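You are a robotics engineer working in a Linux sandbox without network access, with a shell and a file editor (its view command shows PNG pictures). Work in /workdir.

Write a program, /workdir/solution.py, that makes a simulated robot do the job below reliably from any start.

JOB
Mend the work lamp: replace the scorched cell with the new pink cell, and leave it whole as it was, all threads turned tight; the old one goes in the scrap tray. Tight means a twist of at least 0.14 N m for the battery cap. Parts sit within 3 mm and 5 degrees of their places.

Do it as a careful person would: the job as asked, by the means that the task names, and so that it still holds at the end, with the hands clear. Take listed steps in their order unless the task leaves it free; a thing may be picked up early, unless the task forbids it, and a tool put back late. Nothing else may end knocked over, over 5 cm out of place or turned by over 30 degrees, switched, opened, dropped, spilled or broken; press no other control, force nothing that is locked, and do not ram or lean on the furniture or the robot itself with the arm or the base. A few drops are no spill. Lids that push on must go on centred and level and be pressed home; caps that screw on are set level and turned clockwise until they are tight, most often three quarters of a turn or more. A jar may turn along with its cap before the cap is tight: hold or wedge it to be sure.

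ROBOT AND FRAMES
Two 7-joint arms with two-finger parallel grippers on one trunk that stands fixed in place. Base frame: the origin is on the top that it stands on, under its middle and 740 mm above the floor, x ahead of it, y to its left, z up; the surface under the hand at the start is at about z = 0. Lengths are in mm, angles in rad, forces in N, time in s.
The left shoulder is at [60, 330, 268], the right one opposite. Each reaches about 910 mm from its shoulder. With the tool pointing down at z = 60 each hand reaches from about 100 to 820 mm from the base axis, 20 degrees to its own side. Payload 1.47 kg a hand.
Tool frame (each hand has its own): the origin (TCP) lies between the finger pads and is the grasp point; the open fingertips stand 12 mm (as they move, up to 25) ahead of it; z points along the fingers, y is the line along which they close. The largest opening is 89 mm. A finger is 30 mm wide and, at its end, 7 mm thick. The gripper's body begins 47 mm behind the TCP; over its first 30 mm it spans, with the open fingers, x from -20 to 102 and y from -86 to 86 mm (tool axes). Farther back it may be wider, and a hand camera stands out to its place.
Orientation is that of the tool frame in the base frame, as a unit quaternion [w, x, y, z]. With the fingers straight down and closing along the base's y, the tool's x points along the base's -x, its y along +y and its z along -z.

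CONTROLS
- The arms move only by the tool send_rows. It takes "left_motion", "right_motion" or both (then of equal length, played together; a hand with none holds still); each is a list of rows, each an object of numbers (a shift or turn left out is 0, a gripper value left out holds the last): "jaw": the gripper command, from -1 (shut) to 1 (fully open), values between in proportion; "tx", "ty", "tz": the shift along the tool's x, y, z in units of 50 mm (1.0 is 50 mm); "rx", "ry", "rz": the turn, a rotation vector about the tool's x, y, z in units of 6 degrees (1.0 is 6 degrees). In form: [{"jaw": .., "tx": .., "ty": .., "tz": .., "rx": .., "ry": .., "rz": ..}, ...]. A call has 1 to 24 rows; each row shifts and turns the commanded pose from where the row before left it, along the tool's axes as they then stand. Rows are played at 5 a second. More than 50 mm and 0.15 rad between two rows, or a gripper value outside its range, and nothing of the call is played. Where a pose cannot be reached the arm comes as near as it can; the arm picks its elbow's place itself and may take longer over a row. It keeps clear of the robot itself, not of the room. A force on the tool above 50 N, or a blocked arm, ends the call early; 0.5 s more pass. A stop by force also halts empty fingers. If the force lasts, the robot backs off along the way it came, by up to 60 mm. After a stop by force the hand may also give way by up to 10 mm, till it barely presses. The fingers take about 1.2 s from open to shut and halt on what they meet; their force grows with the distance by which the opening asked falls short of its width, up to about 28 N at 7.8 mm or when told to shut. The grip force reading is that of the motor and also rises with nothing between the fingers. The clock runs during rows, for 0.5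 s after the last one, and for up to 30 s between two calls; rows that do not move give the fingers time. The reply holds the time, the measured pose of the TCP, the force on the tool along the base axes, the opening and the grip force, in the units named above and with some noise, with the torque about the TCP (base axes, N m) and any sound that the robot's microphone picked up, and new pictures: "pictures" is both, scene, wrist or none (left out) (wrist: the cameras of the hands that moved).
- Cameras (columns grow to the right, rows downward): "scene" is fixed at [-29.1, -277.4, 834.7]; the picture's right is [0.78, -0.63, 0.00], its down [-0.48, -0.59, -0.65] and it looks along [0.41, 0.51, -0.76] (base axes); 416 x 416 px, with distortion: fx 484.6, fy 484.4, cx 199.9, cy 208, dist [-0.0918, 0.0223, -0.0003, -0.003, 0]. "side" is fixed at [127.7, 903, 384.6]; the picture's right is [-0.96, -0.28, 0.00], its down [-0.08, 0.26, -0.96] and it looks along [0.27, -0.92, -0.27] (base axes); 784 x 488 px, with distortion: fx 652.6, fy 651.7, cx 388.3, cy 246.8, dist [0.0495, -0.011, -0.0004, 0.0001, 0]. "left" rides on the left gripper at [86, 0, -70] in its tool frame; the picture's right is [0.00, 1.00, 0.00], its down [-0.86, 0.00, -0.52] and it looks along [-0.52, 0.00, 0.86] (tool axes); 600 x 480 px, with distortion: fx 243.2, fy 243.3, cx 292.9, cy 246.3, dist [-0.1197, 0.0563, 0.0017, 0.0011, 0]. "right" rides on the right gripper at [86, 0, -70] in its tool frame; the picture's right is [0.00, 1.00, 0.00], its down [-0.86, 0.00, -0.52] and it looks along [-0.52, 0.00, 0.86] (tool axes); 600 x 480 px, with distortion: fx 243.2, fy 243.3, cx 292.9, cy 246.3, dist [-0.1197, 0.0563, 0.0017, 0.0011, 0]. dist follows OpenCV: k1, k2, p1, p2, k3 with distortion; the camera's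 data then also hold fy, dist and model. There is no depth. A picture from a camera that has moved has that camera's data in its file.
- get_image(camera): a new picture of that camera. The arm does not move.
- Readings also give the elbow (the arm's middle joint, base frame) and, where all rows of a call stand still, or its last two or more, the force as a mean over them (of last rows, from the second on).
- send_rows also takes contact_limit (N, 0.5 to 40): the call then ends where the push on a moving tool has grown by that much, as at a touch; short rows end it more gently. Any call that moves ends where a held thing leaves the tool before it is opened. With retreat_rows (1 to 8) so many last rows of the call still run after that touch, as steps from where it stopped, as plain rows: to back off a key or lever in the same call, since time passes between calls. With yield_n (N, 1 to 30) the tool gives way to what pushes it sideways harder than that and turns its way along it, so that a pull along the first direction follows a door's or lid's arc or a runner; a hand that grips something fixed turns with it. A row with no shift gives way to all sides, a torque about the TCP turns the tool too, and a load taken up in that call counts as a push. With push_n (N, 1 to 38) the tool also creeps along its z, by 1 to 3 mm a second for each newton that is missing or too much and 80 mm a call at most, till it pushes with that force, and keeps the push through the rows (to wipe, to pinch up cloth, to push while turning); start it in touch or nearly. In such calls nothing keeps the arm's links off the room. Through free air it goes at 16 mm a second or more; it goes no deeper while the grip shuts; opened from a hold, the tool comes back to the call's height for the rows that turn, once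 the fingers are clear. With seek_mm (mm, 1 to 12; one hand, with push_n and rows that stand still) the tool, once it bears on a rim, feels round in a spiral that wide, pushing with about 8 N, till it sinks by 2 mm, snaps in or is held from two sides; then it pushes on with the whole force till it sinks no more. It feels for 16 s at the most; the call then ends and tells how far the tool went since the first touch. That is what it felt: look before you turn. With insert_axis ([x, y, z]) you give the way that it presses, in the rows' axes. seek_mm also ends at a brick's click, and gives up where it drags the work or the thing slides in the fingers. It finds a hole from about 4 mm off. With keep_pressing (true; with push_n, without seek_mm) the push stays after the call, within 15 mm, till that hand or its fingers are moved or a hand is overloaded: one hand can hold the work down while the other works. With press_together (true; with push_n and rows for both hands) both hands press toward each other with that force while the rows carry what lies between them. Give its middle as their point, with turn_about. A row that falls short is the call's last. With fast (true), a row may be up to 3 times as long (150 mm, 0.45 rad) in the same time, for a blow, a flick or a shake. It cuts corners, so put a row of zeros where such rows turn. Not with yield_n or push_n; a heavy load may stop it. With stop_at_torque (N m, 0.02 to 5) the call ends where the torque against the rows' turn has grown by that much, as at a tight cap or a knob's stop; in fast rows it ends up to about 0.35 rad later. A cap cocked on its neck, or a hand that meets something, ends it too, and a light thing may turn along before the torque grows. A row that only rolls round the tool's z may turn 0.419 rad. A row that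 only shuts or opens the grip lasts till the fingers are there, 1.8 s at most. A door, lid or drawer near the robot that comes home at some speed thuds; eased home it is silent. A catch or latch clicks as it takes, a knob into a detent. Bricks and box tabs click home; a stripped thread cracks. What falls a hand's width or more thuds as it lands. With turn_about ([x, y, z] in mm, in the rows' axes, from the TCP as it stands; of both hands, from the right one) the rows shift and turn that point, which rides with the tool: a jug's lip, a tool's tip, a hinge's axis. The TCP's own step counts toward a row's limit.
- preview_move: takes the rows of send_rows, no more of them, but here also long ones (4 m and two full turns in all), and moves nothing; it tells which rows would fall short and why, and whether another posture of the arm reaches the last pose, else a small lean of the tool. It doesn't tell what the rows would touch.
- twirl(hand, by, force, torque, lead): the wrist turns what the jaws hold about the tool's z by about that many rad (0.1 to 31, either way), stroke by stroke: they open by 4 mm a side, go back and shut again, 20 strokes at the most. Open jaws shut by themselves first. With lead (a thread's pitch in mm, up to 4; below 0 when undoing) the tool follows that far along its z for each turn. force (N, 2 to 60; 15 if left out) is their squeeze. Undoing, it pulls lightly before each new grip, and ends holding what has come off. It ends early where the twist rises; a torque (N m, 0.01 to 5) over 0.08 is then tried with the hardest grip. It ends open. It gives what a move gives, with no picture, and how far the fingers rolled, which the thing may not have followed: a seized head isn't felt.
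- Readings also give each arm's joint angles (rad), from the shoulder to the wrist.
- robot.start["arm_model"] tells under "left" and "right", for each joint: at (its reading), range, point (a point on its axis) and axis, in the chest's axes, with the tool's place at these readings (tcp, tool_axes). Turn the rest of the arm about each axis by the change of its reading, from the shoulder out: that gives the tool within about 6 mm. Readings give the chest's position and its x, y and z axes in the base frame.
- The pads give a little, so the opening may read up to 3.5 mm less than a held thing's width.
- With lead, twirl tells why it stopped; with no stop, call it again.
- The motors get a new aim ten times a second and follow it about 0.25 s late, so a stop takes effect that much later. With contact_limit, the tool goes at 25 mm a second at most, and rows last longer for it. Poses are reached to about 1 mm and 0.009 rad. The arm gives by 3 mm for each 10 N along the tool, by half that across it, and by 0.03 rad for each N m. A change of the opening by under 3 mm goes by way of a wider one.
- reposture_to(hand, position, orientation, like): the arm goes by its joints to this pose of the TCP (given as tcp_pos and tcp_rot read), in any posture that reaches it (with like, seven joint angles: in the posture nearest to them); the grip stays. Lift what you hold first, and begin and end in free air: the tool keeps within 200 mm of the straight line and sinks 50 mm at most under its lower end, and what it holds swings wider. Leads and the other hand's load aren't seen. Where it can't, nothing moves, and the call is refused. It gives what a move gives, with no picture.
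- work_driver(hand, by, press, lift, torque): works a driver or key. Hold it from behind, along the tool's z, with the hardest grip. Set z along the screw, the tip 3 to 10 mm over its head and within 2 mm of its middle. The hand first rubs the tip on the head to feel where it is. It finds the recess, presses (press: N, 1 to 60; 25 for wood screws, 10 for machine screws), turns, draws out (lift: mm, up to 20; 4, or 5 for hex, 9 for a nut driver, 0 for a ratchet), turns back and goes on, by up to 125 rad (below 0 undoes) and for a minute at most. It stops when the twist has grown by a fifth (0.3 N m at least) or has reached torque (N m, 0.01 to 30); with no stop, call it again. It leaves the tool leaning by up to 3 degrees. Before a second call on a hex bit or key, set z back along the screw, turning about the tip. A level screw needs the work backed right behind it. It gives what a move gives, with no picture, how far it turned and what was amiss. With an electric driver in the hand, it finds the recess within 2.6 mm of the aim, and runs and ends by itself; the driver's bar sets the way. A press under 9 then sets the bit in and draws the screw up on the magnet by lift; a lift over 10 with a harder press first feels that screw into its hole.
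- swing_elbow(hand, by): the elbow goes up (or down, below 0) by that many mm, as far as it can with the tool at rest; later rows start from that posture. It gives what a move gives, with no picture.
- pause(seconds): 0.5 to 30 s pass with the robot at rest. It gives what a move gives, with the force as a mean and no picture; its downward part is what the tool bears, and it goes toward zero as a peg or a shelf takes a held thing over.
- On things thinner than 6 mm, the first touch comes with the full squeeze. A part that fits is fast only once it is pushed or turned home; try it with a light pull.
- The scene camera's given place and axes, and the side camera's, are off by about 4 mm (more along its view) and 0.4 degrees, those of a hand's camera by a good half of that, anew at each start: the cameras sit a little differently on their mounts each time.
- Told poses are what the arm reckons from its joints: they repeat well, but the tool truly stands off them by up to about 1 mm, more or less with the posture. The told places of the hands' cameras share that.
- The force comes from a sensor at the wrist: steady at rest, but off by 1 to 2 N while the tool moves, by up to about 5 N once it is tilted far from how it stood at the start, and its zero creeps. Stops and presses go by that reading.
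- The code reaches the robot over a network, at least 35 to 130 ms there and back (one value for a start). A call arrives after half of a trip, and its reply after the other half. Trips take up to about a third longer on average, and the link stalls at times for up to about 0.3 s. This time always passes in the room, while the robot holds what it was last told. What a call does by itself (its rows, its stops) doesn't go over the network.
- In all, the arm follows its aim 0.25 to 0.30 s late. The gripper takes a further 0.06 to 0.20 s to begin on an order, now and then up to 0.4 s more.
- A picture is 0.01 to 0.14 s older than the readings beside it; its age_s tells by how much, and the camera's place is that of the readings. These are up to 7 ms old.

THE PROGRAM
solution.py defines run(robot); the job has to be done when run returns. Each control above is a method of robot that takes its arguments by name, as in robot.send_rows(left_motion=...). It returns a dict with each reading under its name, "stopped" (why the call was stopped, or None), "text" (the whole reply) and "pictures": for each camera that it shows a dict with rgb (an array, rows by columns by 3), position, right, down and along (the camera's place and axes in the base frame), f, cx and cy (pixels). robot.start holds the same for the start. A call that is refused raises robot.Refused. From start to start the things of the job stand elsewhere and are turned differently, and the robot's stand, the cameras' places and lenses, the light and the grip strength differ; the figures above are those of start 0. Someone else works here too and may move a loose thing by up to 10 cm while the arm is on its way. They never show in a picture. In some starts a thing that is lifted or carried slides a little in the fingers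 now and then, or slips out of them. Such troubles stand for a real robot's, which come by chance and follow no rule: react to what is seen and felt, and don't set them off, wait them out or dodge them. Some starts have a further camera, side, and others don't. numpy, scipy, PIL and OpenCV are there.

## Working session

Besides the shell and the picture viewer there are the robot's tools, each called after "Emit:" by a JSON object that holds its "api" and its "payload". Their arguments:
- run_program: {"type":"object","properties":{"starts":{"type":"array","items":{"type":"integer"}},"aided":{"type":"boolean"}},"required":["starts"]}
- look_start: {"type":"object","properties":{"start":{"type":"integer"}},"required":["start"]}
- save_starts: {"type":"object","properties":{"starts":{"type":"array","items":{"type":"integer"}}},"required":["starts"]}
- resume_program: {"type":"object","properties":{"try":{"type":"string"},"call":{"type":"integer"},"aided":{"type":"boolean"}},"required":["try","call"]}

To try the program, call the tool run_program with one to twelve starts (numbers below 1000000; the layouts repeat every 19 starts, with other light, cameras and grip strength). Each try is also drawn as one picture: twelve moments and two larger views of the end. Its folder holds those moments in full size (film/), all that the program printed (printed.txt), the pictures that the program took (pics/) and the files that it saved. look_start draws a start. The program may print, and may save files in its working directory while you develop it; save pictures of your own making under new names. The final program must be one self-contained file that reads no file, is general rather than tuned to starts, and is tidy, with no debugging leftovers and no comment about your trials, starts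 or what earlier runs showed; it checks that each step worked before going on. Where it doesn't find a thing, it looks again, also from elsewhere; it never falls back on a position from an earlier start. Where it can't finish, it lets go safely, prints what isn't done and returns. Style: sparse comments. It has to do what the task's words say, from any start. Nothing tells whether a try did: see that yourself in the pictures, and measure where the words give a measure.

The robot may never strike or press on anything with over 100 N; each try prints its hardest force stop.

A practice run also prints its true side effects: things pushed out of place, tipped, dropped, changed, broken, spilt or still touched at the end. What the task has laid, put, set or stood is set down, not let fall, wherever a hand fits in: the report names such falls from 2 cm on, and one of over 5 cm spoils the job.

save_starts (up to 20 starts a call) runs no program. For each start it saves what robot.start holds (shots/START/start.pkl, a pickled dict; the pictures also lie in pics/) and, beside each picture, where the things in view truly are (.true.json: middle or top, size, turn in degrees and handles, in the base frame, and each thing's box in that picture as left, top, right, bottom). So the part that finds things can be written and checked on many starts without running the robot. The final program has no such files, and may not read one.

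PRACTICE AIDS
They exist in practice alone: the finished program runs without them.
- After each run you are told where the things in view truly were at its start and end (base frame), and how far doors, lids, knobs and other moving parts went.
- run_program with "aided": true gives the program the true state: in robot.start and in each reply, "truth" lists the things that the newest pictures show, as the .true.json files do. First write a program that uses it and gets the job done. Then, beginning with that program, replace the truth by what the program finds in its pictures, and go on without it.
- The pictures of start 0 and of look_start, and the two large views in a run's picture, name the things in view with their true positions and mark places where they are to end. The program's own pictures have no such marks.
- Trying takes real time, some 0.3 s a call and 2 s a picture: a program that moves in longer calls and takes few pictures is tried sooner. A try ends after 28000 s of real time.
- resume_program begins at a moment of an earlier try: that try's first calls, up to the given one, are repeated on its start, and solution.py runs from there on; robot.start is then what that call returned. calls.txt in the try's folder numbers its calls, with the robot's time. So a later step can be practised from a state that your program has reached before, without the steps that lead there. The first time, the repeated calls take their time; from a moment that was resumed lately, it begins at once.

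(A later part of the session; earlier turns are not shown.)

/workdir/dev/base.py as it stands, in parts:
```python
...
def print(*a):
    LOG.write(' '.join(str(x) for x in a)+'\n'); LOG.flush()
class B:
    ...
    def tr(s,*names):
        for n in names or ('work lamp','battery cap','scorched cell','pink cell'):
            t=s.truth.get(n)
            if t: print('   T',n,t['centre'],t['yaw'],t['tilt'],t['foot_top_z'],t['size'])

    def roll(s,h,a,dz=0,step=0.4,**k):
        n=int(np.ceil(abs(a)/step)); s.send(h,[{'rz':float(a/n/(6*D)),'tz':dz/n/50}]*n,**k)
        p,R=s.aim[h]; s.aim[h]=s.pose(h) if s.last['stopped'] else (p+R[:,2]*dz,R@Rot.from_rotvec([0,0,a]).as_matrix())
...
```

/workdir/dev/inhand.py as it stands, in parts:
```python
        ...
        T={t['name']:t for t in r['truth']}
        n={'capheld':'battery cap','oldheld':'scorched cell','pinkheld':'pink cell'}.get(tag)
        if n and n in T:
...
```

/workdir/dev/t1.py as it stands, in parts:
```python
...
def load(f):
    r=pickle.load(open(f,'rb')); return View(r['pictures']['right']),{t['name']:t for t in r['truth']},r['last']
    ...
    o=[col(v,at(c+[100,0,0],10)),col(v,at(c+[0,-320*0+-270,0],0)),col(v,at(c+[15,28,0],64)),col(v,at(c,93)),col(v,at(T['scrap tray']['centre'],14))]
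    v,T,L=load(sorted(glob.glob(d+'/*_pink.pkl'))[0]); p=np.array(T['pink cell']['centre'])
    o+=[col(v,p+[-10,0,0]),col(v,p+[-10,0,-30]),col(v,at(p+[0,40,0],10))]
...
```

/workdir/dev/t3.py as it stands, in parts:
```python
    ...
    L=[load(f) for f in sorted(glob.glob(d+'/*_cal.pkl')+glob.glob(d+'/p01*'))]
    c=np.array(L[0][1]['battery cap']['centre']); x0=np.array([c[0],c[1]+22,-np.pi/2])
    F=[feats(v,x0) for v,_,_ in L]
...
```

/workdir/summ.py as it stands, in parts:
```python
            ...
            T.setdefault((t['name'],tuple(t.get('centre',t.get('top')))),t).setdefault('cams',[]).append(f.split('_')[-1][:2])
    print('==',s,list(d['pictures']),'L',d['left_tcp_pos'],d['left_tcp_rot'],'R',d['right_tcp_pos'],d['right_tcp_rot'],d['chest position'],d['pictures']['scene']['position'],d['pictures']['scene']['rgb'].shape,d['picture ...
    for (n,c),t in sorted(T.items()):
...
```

```bash
cd /workdir; cat > src/a_vision.py <<'E'
"""Replaces the work lamp's scorched cell. Lengths are in mm, angles in rad, forces in N."""
from dataclasses import dataclass

import cv2
import numpy as np
from scipy import ndimage
from scipy.optimize import least_squares
from scipy.spatial.transform import Rotation

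DEG = np.pi / 180
UP = np.array([0.0, 0.0, 1.0])

BOARD_COLOUR = np.array([80.0, 57.0, 46.0])
BOARD_Z = 10.0
TRAY_HALF, TRAY_HEIGHT, TRAY_FLOOR = (60.0, 50.0), 30.0, 4.0
# Heights above the lamp's foot.
BORE_FLOOR, NECK_TOP, CAP_SEAT, CAP_LOOSE = 8.0, 60.0, 54.3, 59.0
NECK_OFFSET = 22.0
THREAD_TURNS, THREAD_PITCH = 3.0, 1.5
TIGHT_TORQUE = 0.24


# ---------------------------------------------------------------- geometry

def turn(rotvec):
    return cv2.Rodrigues(np.asarray(rotvec, float))[0]


def unit(v):
    return np.asarray(v, float) / max(np.linalg.norm(v), 1e-9)


def heading(angle):
    return np.array([np.cos(angle), np.sin(angle), 0.0])


def bearing(v):
    return float(np.arctan2(v[1], v[0]))


def wrap(angle):
    return (angle + np.pi) % (2 * np.pi) - np.pi


def at(point, z):
    return np.array([point[0], point[1], z], float)


def apart(a, b):
    return float(np.hypot(a[0] - b[0], a[1] - b[1]))


def axes_along(axis):
    x = unit(np.cross(axis, np.eye(3)[np.argmin(np.abs(axis))]))
    return np.c_[x, np.cross(axis, x), axis]


def corners(xs, ys, zs):
    return np.array([(x, y, z) for x in xs for y in ys for z in zs], float)


def prism(half_x, half_y, radius, levels, steps=8):
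    """Points round an upright box with rounded corners, at the given heights."""
    a = (np.arange(4 * steps) + 0.5) * np.pi / (2 * steps)
    x = np.sign(np.cos(a)) * (half_x - radius) + radius * np.cos(a)
    y = np.sign(np.sin(a)) * (half_y - radius) + radius * np.sin(a)
    return np.vstack([np.c_[x, y, np.full(len(a), z)] for z in levels])


LAMP_BODY = np.vstack([prism(45.1 - inset, 26.1 - inset, 6.3 - inset, (rise, 53.9 - rise), 3)
                       for inset, rise in ((0, 4.3), (1.35, 1.35), (4.3, 0))])
LAMP_BUTTON = prism(6.7, 6.7, 6.7, (53.9, 55.8)) + [-25.8, 6.2, 0]


class Kind:
    def __init__(self, name, colour, radius, length):
        self.name, self.colour, self.radius, self.length = name, colour, radius, length
        self.points = prism(radius, radius, radius, (-length / 2, length / 2))


CAP = Kind("battery cap", "black", 17.5, 29.0)
NEW_CELL = Kind("pink cell", "pink", 10.5, 69.5)
OLD_CELL = Kind("scorched cell", "scorched", 10.5, 69.5)


@dataclass
class Part:
    """A cylinder; its axis points to a cell's plus end or the cap's closed end."""
    kind: Kind
    centre: np.ndarray
    axis: np.ndarray

    @property
    def points(self):
        return self.centre + self.kind.points @ axes_along(self.axis).T

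    @property
    def foot(self):
        return self.centre - self.axis * self.kind.length / 2

    @property
    def low(self):
        return float(self.points[:, 2].min())

    @property
    def high(self):
        return float(self.points[:, 2].max())

    @property
    def stands(self):
        return abs(self.axis[2]) > np.cos(25 * DEG)

    def carried(self, pos, axes):
        return Part(self.kind, pos + axes @ self.centre, axes @ self.axis)

    def relative_to(self, pos, axes):
        return Part(self.kind, axes.T @ (self.centre - pos), axes.T @ self.axis)


@dataclass
class Box:
    """The lamp or the tray: the middle of its foot and the bearing of its long side."""
    foot: np.ndarray
    yaw: float

    def place(self, points):
        return self.foot + np.asarray(points, float) @ turn(UP * self.yaw).T


class Lamp(Box):
    def neck(self, height):
        return self.place([NECK_OFFSET, 0, height])


# ---------------------------------------------------------------- pictures

def balance(rgb):
    """Channel gains that bring the brown board to its reference colour."""
    soft = cv2.GaussianBlur(np.asarray(rgb, np.float32), (0, 0), 1.5)
    r, g, b = np.moveaxis(soft / (soft.sum(axis=2, keepdims=True) + 1), 2, 0)
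    brown = (r - g > 0.07) & (r - g < 0.24) & (g - b > -0.02) & (g - b < 0.14) & (soft[..., 0] > 40)
    if brown.sum() < 2000:
        return np.ones(3, np.float32)
    return (BOARD_COLOUR / np.median(soft[brown], axis=0)).astype(np.float32)


def morph(mask, operation, size):
    kernel = cv2.getStructuringElement(cv2.MORPH_ELLIPSE, (size, size))
    return cv2.morphologyEx(mask.astype(np.uint8), operation, kernel).astype(bool)


def colours(rgb):
    """For each colour, a mask and a score that is high inside things of that colour."""
    r, g, b = np.moveaxis(cv2.GaussianBlur(rgb, (0, 0), 0.9), 2, 0)
    total = r + g + b + 1
    masks = {
        "yellow": (g - b > 0.18 * total) & (g > 40) & (r > g),
        "pink": (r + b - 2 * g > 0.15 * total) & (r + b - 2 * g > 26) & (r > b),
        "black": ((total < 150) & (abs(r - b) < 14)) | (total < 70),
        "board": (r - g > 0.07 * total) & (r - g < 0.2 * total) & (g > b) & (g - b < 0.13 * total) & (r > 36),
        "grey": (total > 120) & (abs(r - g) + abs(g - b) < 0.09 * total),
        "white": total > 440,
        "amber": (g - b > 0.14 * total) & (r > g) & (r > 30) & (g < 85),
    }
    other = ~masks["board"] & ~masks["grey"] & (g < 85) & (r > b)
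    masks["scorched"] = morph(morph(other, cv2.MORPH_CLOSE, 5), cv2.MORPH_OPEN, 7)
    r, g, b = np.moveaxis(rgb, 2, 0)
    scores = {"yellow": (r + g) / 2 - b, "pink": r + b - 2 * g, "black": -r,
              "scorched": masks["scorched"].astype(np.float32)}
    return masks, scores


class View:
    """A picture with its camera; mount corrects the camera's told pose (shift, then turn)."""

    def __init__(self, picture, gains, mount=np.zeros(6)):
        self.rgb = np.asarray(picture["rgb"], np.float32) * gains
        self.masks, self.scores = colours(self.rgb)
        self.hidden = np.zeros(self.rgb.shape[:2], bool)
        self.told_pos = np.array(picture["position"], float)
        self.told_axes = np.array([picture["right"], picture["down"], picture["along"]], float).T
        f = picture["f"]
        self.lens = np.array([[f, 0, picture["cx"]], [0, picture.get("fy", f), picture["cy"]], [0, 0, 1]], float)
        self.dist = np.array(picture.get("dist", np.zeros(5)), float)
        self.set_mount(mount)

    def set_mount(self, mount):
        self.pos = self.told_pos + self.told_axes @ mount[:3]
        self.axes = self.told_axes @ turn(mount[3:])

    def project(self, points):
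        q = (np.atleast_2d(points) - self.pos) @ self.axes
        x, y = np.clip(q[:, :2] / np.maximum(q[:, 2:], 1.0), -4, 4).T
        k1, k2, p1, p2, k3 = self.dist
        r2 = x * x + y * y
        radial = 1 + r2 * (k1 + r2 * (k2 + r2 * k3))
        u = x * radial + 2 * p1 * x * y + p2 * (r2 + 2 * x * x)
        v = y * radial + p1 * (r2 + 2 * y * y) + 2 * p2 * x * y
        return np.c_[u, v] * np.diag(self.lens)[:2] + self.lens[:2, 2]

    def on_level(self, pixels, z):
        flat = cv2.undistortPoints(np.array(pixels, float).reshape(-1, 1, 2), self.lens, self.dist)[:, 0]
        rays = np.c_[flat, np.ones(len(flat))] @ self.axes.T
        return self.pos + rays * ((z - self.pos[2]) / np.minimum(rays[:, 2:], -0.05))

    def outline(self, points):
        pixels = self.project(points)
        return pixels[cv2.convexHull(pixels.astype(np.float32), returnPoints=False)[:, 0]]

    def silhouette(self, points):
        polygon = np.round(self.outline(points) * 8).astype(np.int32)
        return cv2.fillConvexPoly(np.zeros(self.hidden.shape, np.uint8), polygon, 1, shift=3).astype(bool)

    def mask(self, colour):
        return self.masks[colour] & ~self.hidden

    def edges(self, blob, colour):
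        """Sub-pixel points on the convex stretches of a blob's outline."""
        contours = cv2.findContours(blob.astype(np.uint8), cv2.RETR_EXTERNAL, cv2.CHAIN_APPROX_NONE)[0]
        contour = max(contours, key=len)
        hull = cv2.convexHull(contour)
        points = contour[::1 + len(contour) // 160, 0].astype(float)
        keep = np.all((points > 3) & (points < np.array(blob.shape[::-1]) - 4), axis=1)
        keep &= outside_by(hull[:, 0].astype(float), points) > -2.5
        keep &= sample(morph(self.hidden, cv2.MORPH_DILATE, 3).astype(np.float32), points) < 0.5
        points = points[keep]
        soft = cv2.GaussianBlur(cv2.fillConvexPoly(np.zeros(blob.shape, np.float32), hull, 1), (0, 0), 2)
        normals = np.stack([sample(soft, points - d) - sample(soft, points + d) for d in np.eye(2)], axis=1)
        normals = (normals / (np.linalg.norm(normals, axis=1, keepdims=True) + 1e-9))[:, None]
        steps = np.arange(-3, 3.6, 0.25)
        line = points[:, None] + steps[:, None] * normals
        score = cv2.GaussianBlur(self.scores[colour], (0, 0), 0.6)
        fall = sample(score, line - 0.6 * normals) - sample(score, line + 0.6 * normals)
        weight = np.maximum(fall - 0.6 * fall.max(axis=1, keepdims=True), 0) + 1e-9
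        return points + normals[:, 0] * (weight @ steps / weight.sum(axis=1))[:, None]


def sample(image, pixels):
    return ndimage.map_coordinates(image, [pixels[..., 1], pixels[..., 0]], order=1, mode="nearest")


def outside_by(polygon, pixels):
    side = np.roll(polygon, -1, axis=0) - polygon
    normal = np.c_[side[:, 1], -side[:, 0]] / (np.linalg.norm(side, axis=1, keepdims=True) + 1e-12)
    return (pixels @ normal.T - (polygon * normal).sum(axis=1)).max(axis=1)


def blobs(mask, least):
    count, labels, stats, _ = cv2.connectedComponentsWithStats(mask.astype(np.uint8))
    area = stats[:, cv2.CC_STAT_AREA]
    return [labels == i for i in sorted(range(1, count), key=lambda i: -area[i])[:16] if area[i] >= least]


def pixels_of(blob):
    return np.argwhere(blob)[:, ::-1].astype(float)


def share(mask, region):
    return float((mask & region).sum() / max(region.sum(), 1))


def solve(residuals, start, scale, spread=0.6):
    return least_squares(residuals, start, x_scale=scale, loss="cauchy", f_scale=spread, ftol=1e-4, max_nfev=30)


# ---------------------------------------------------------------- finding the lamp

def lamp_residuals(lamp, view, body, button):
    return np.r_[outside_by(view.outline(lamp.place(LAMP_BODY)), body),
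                 outside_by(view.outline(lamp.place(LAMP_BUTTON)), button)]


def fit_lamp(view, body, button, z):
    spot = view.on_level(button.mean(axis=0), z + LAMP_BUTTON[:, 2].mean())[0]

    def residuals(p):
        return lamp_residuals(Lamp(at(p, z), p[2]), view, body, button)

    starts = [at(spot - turn(UP * yaw) @ LAMP_BUTTON.mean(axis=0), yaw) for yaw in np.arange(-180, 180, 10) * DEG]
    start = min(starts, key=lambda p: np.abs(residuals(p)).mean())
    fit = solve(residuals, solve(residuals, start, [1, 1, 0.03], 3).x, [1, 1, 0.03], 0.5)
    return float(np.mean(np.abs(fit.fun[:len(body)]) < 1.8)), Lamp(at(fit.x, z), wrap(fit.x[2]))


def find_lamp(view, z=BOARD_Z):
    """The lamp, and the edges of its yellow body and black button; None if it is not seen."""
    best, found = 0.65, None
    for blob in blobs(view.mask("yellow"), 500)[:6]:
        for hole in blobs(ndimage.binary_fill_holes(blob) & ~blob, 25)[:4]:
            size = 4 * view.on_level(pixels_of(hole), z + 55)[:, :2].std(axis=0)
            if size.min() < 9 or size.max() > 17 or share(view.masks["grey"] & ~view.masks["black"], hole) > 0.5:
                continue
            body, button = view.edges(blob, "yellow"), view.edges(hole, "black")
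            if len(body) < 30 or len(button) < 8:
                continue
            match, lamp = fit_lamp(view, body, button, z)
            if match > best:
                best, found = match, (lamp, body, button)
    return found


def calibrate(lamp, sightings):
    """The lamp's pose and the hand camera's mount error that best explain several views."""
    def residuals(p):
        parts = [p[4:7] / 3, p[7:] / 0.005]
        for view, body, button in sightings:
            view.set_mount(p[4:])
            parts.append(lamp_residuals(Lamp(p[:3], p[3]), view, body, button))
        return np.concatenate(parts)

    scale = [1, 1, 1, 0.02, 1, 1, 1, 0.005, 0.005, 0.005]
    rough = solve(residuals, np.r_[lamp.foot, lamp.yaw, np.zeros(6)], scale, 3)
    fit = solve(residuals, rough.x, scale, 0.4)
    lamp = Lamp(fit.x[:3], wrap(fit.x[3]))
    residuals(fit.x)
    worst = max(np.median(np.abs(lamp_residuals(lamp, *sighting))) for sighting in sightings)
    return lamp, fit.x[4:], worst


# ---------------------------------------------------------------- finding the cells and the cap

def agreement(view, part):
    """How well (0 to 1) the part's colour fills its silhouette and stops at its outline."""
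    shape = view.silhouette(part.points)
    inner = morph(shape, cv2.MORPH_ERODE, 3) & ~view.hidden
    band = morph(shape, cv2.MORPH_DILATE, 11) & ~morph(shape, cv2.MORPH_DILATE, 5) & ~view.hidden
    if inner.sum() < max(40, 0.4 * cv2.contourArea(view.outline(part.points).astype(np.float32))):
        return 0.0
    if part.kind is not NEW_CELL and (share(view.masks["amber"], inner) > 0.12) != (part.kind is OLD_CELL):
        return 0.0
    mask = view.mask(part.kind.colour)
    return share(mask, inner) ** 2 * (1 - share(mask, band))


def fit_part(part, sightings, lean=True):
    """The pose near the given one whose outline best runs through the edges seen."""
    frame = axes_along(part.axis)[:, :2]

    def posed(p):
        return Part(part.kind, p[:3], unit(part.axis + frame @ p[3:]) if lean else part.axis)

    def residuals(p):
        points = posed(p).points
        return np.concatenate([outside_by(view.outline(points), edges) for view, edges in sightings])

    count = 5 if lean else 3
    start, scale = np.r_[part.centre, 0, 0][:count], [1, 1, 1, 0.03, 0.03][:count]
    fit = solve(residuals, solve(residuals, start, scale, 4).x, scale)
    return fit.cost, posed(fit.x)


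def fit_resting(view, kind, edges, pixel, yaw):
    """From one view, a part that stands (yaw None) or lies at about the board's height."""
    z = BOARD_Z - 2 + (kind.length / 2 if yaw is None else kind.radius)

    def posed(p):
        return Part(kind, at(p, z), UP if yaw is None else heading(p[2]))

    def residuals(p):
        return outside_by(view.outline(posed(p).points), edges)

    return posed(solve(residuals, at(view.on_level(pixel, z)[0], yaw or 0.0), [1, 1, 0.03], 1.5).x)


def spot_parts(view, kind):
    """Likely places of a part in one picture, the best first."""
    found = []
    for blob in blobs(view.mask(kind.colour), 80):
        pixels, edges = pixels_of(blob), view.edges(blob, kind.colour)
        flat = view.on_level(pixels, BOARD_Z + kind.radius)[:, :2]
        spread, directions = np.linalg.eigh(np.cov(flat.T))
        if len(edges) < 12 or spread[0] < (0.35 * kind.radius) ** 2 or spread[1] > 60 ** 2:
            continue
        thickest = np.unravel_index(np.argmax(ndimage.distance_transform_edt(blob)), blob.shape)[::-1]
        ends = pixels[np.argsort(flat @ directions[:, 1])]
        third = len(ends) // 3
        seeds = (pixels.mean(axis=0), thickest, ends[:third].mean(axis=0), ends[-third:].mean(axis=0))
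        best = (0.0, None)
        for seed in seeds:
            for yaw in (None, bearing(directions[:, 1])):
                part = fit_resting(view, kind, edges, seed, yaw)
                best = max(best, (agreement(view, part), part), key=lambda pair: pair[0])
            if best[0] > 0.75:
                break
        if best[0] > 0.4:
            found.append(best)
    return [part for _, part in sorted(found, key=lambda pair: -pair[0])]


def edges_near(view, part):
    shape = view.silhouette(part.points)
    mask = view.mask(part.kind.colour) & morph(shape, cv2.MORPH_DILATE, 61 if part.kind is NEW_CELL else 21)
    blob = max(blobs(mask, 100), key=lambda b: share(b, shape), default=None)
    if blob is None or share(blob, shape) < 0.2:
        return None
    edges = view.edges(blob, part.kind.colour)
    return edges if len(edges) >= 15 else None


def face_colour(view, points):
    pixels = view.project(points)
    return np.array([sample(view.rgb[..., i], pixels) for i in range(3)]).T


def plus_end_vote(view, cell):
    """Above 0 where the red band lies at the end that the axis points to."""
    toward = view.pos - cell.centre
    side = unit(toward - cell.axis * (toward @ cell.axis)) * cell.kind.radius
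    redness = []
    for sign in (1, -1):
        rgb = face_colour(view, cell.centre + side + sign * np.arange(20, 32)[:, None] * cell.axis)
        redness.append(np.max((rgb[:, 0] - rgb[:, 1:].max(axis=1)) / (rgb.sum(axis=1) + 30)))
    return redness[0] - redness[1]


def closed_end_vote(view, cap):
    """Above 0 where the cap's plain, closed face lies at the end that the axis points to."""
    facing = unit(view.pos - cap.centre) @ cap.axis
    middle = cap.centre + np.sign(facing) * cap.axis * CAP.length / 2
    disc = np.vstack([prism(r, r, r, (0,), 4) for r in (4, 8, 12)]) @ axes_along(cap.axis).T
    dark, bright = np.percentile(face_colour(view, middle + disc).sum(axis=1), [15, 85])
    return facing ** 3 * (1 if dark > 0.6 * bright else -1)


def measure_part(views, guess):
    """A part's pose from close views; None unless they all agree with it."""
    sightings = [(view, edges_near(view, guess)) for view in views]
    sightings = [(view, edges) for view, edges in sightings if edges is not None]
    if len(sightings) < 2:
        return None
    kind = guess.kind
    upright_cost, part = fit_part(Part(kind, guess.centre, UP), sightings, lean=False)
    axes = [guess.axis] + [heading(yaw) for yaw in np.arange(0, 180, 45) * DEG]
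    cost, leaning = min((fit_part(Part(kind, guess.centre, axis), sightings) for axis in axes), key=lambda f: f[0])
    if abs(leaning.axis[2]) < np.cos(6 * DEG) and cost < 0.75 * upright_cost:
        part = leaning
    if sorted(agreement(view, part) for view, _ in sightings)[-2] < 0.55 or not -6 < part.low < 100:
        return None
    vote = closed_end_vote if kind is CAP else plus_end_vote
    if kind is not OLD_CELL and sum(vote(view, part) for view, _ in sightings) < 0:
        part.axis = -part.axis
    return part


def fit_held(view, held, pos, axes):
    """A held part in tool axes, from the hand's picture; flat pads leave it one plane to move in."""
    edges = edges_near(view, held.carried(pos, axes))
    if edges is None:
        return None

    def posed(p):
        return Part(held.kind, p[:3], turn([p[3], p[4], 0]) @ held.axis)

    def residuals(p):
        points = posed(p).carried(pos, axes).points
        return np.r_[outside_by(view.outline(points), edges), p[1], 100 * p[3]]

    scale = [1, 1, 1, 0.03, 0.03]
    part = posed(solve(residuals, solve(residuals, np.r_[held.centre, 0, 0], scale, 4).x, scale).x)
    return part if agreement(view, part.carried(pos, axes)) > 0.5 else None


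# ---------------------------------------------------------------- the bench from above

class Plan:
    """A top view of the bench, on a grid, made from one picture."""
    CELL = 2.0
    ORIGIN = np.array([0.0, -700.0])
    GRID = np.stack(np.mgrid[0:400, 0:700], axis=-1) * CELL + ORIGIN

    def __init__(self, view):
        self.view = view
        self.bare = self.lay(view.mask("board"), BOARD_Z) > 0.5
        self.board = np.zeros(self.bare.shape, bool)
        for blob in blobs(morph(self.bare, cv2.MORPH_OPEN, 5), 2000):
            self.board |= blob
        if self.board.any():
            self.board = self.footprint(self.GRID[self.board])
        table = self.lay(view.mask("grey") & ~view.masks["white"], 0) > 0.5
        clutter = morph(~table & ~self.board, cv2.MORPH_OPEN, 7)
        self.ground = np.minimum(2.0 * self.CELL * ndimage.distance_transform_edt(clutter), 260)
        self.ground[self.board] = BOARD_Z
        dark = morph(self.lay(view.mask("black"), BOARD_Z + 8) > 0.5, cv2.MORPH_OPEN, 3)
        self.ground[self.board & dark] = BOARD_Z + 17

    def lay(self, image, z):
        points = np.c_[self.GRID.reshape(-1, 2), np.full(self.GRID[..., 0].size, z)]
        pixels = self.view.project(points).reshape(self.GRID.shape).astype(np.float32)
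        return cv2.remap(image.astype(np.float32), pixels, None, cv2.INTER_LINEAR)

    @classmethod
    def index(cls, points):
        cells = np.round((np.atleast_2d(points)[:, :2] - cls.ORIGIN) / cls.CELL).astype(np.int32)
        return tuple(np.clip(cells, 0, np.array(cls.GRID.shape[:2]) - 1).T)

    @classmethod
    def footprint(cls, points):
        hull = cv2.convexHull(np.array(cls.index(points)[::-1], np.int32).T.copy())
        return cv2.fillConvexPoly(np.zeros(cls.GRID.shape[:2], np.uint8), hull, 1).astype(bool)

    def find_tray(self):
        """The place where all four sides of the tray's rim show, round a grey floor."""
        rim_z = BOARD_Z + TRAY_HEIGHT
        seen = morph(self.lay(~self.view.hidden, rim_z) > 0.9, cv2.MORPH_ERODE, 7)
        light = np.log(self.lay(cv2.GaussianBlur(self.view.rgb[..., 2], (0, 0), 0.7), rim_z) + 15)
        grey = self.lay(self.view.mask("grey") & ~self.view.masks["white"], rim_z)
        layers = np.dstack([light, grey, seen]).astype(np.float32)
        long, short = (int(round((half - 1) / self.CELL)) for half in TRAY_HALF)
        best, tray = 0.55, None
        for degrees in range(0, 180, 3):
            warp = cv2.getRotationMatrix2D((350, 200), degrees, 1) + [[0, 0, 0], [0, 0, 150]]
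            light, grey, seen = cv2.split(cv2.warpAffine(layers, warp, (700, 700)))
            score = np.minimum(cv2.blur(grey, (2 * short - 10, 2 * long - 10)) / 0.75, 1)
            sides = []
            for axis, half, run in ((0, long, (2 * short - 8, 1)), (1, short, (1, 2 * long - 8))):
                ridge = np.minimum(light - np.roll(light, 3, axis), light - np.roll(light, -3, axis))
                ridge = ndimage.maximum_filter1d(np.clip(ridge / 0.12, 0, 1) * seen, 5, axis)
                sides += [np.roll(cv2.blur(ridge, run), shift, axis) for shift in (half, -half)]
            score = cv2.blur(score * (np.mean(sides, axis=0) + np.min(sides, axis=0)) / 2, (3, 3))
            row, column = np.unravel_index(np.argmax(score), score.shape)
            if score[row, column] > best:
                back = cv2.invertAffineTransform(warp)[::-1]
                middle = back @ [column, row, 1] * self.CELL + self.ORIGIN
                best, tray = score[row, column], Box(at(middle, BOARD_Z), bearing(back[:, 1]))
        return tray
E
cat > dev/t4.py <<'E'
import sys,glob,pickle,json,time; sys.path.insert(0,'src')
from a_vision import *
np.set_printoptions(precision=1,suppress=True,linewidth=200)
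for s in range(19):
    d=pickle.load(open(f'shots/{s}/start.pkl','rb')); T={t['name']:t for t in json.load(open(f'shots/{s}/pics/000_right.true.json'))['things']}
    for cam in ['right']:
        p=d['pictures'][cam]; v=View(p,balance(p['rgb'])); v.hidden[285:]=True
        t=time.time(); L=find_lamp(v); t1=time.time(); P=spot_parts(v,NEW_CELL); C=spot_parts(v,CAP); O=spot_parts(v,OLD_CELL); t2=time.time(); pl=Plan(v); tr=pl.find_tray(); t3=time.time()
        print(s,L and (L[0].neck(69)-T['battery cap']['centre'],round(L[0].yaw/DEG)),[(q.centre-T['pink cell']['centre'],q.axis) for q in P],[round(agreement(v,q),2) for q in C],[round(agreement(v,q),2) for q in O],tr and (tr.foot-T['scrap tray']['centre'],round(tr.yaw/DEG)),np.diff([t,t1,t2,t3]))
E
python3 dev/t4.py | sed 's/array//g'
```

```text
0 (([-0.9,  2. ,  0. ]), -90) [(([ 1.3,  0.6, -2.2]), ([0., 0., 1.]))] [0.8, 0.59, 0.56, 0.45] [0.83, 0.58, 0.55, 0.52] None [0.1 2.7 2.2]
1 (([-1.6, -1.3,  0. ]), -89) [(([-0.1, -2.5, -2.2]), ([0., 0., 1.]))] [0.79, 0.68, 0.61, 0.52] [0.58, 0.45] None [0.1 1.6 2.2]
2 (([ 1.6,  2.3, -0. ]), -89) [] [0.72, 0.65, 0.53, 0.5] [0.53, 0.48, 0.45] None [0.1 2.  2.3]
3 None [(([-0.5, -1.5, -2.2]), ([0., 0., 1.]))] [0.83, 0.58, 0.56, 0.55] [0.59, 0.54] None [0.  1.8 2.4]
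4 (([2.8, 2.9, 0. ]), -90) [(([ 2.4,  4.1, -2.2]), ([0., 0., 1.]))] [0.78, 0.55, 0.51] [0.9, 0.58, 0.52] None [0.1 1.9 2.2]
5 (([-3.7,  1. , -0. ]), -89) [(([-4. , -0.8, -2.2]), ([0., 0., 1.]))] [0.83, 0.65, 0.56] [0.58, 0.46] None [0.1 1.3 2.2]
6 None [(([-2. , -2.7, -2.2]), ([0., 0., 1.]))] [0.79, 0.73, 0.7, 0.58, 0.42] [0.76, 0.57, 0.53] None [0.  2.3 2.1]
7 None [(([-0.1, -1.6, -2.2]), ([0., 0., 1.]))] [0.88, 0.59, 0.57] [0.57, 0.53] None [0.  1.2 2.2]
8 (([-2.2,  2. ,  0. ]), -90) [(([-1.6, -0.1, -2.2]), ([0., 0., 1.]))] [0.77, 0.76, 0.58, 0.54] [0.53] None [0.1 1.9 2.2]
9 (([-3.1,  0.5,  0. ]), -90) [(([-2.2, -0.9, -2.2]), ([0., 0., 1.]))] [0.83, 0.79, 0.53, 0.52] [0.53, 0.47] None [0.1 2.3 2.2]
10 None [(([ 6.5, -1.6, -2.2]), ([0., 0., 1.]))] [0.86, 0.78, 0.63, 0.57, 0.56] [0.62, 0.42] None [0.  1.8 2.2]
11 (([ 0.3, -4. ,  0. ]), -90) [(([-3.2,  2.4,  8.5]), ([0., 1., 0.]))] [0.86, 0.55] [0.63, 0.51] None [0.1 1.6 2.2]
12 (([-3. , -1.7,  0. ]), -90) [(([-3.9, -2.7,  8.5]), ([0.1, 1. , 0. ]))] [0.84, 0.61, 0.6] [0.57, 0.5] None [0.1 1.4 2. ]
13 None [(([-0. , -1.8, -2.2]), ([0., 0., 1.]))] [0.77, 0.66, 0.58] [0.59, 0.52] None [0.  1.1 1.9]
14 None [(([ 2.6,  0.4, -2.2]), ([0., 0., 1.]))] [0.76, 0.56, 0.55, 0.43] [0.83, 0.56, 0.5] None [0.  1.6 2.5]
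15 (([-0.5,  2.1, -0. ]), -90) [(([-0.1, -1.4, -2.2]), ([0., 0., 1.]))] [0.86, 0.63, 0.53] [0.54, 0.52] None [0.1 2.3 2.2]
16 None [] [0.74, 0.55, 0.5] [0.57, 0.52] None [0.  2.2 2.1]
17 (([ 0.7, -3.3,  0. ]), -90) [(([ 1.3, -1.8, -2.2]), ([0., 0., 1.]))] [0.84, 0.67, 0.54] [0.68, 0.59] None [0.1 1.3 2.1]
18 (([ 0.7, -1.8,  0. ]), -90) [(([-0.9, -4. , -2.2]), ([0., 0., 1.]))] [0.8, 0.59, 0.57] [0.64, 0.54] None [0.1 1.9 2.1]
```

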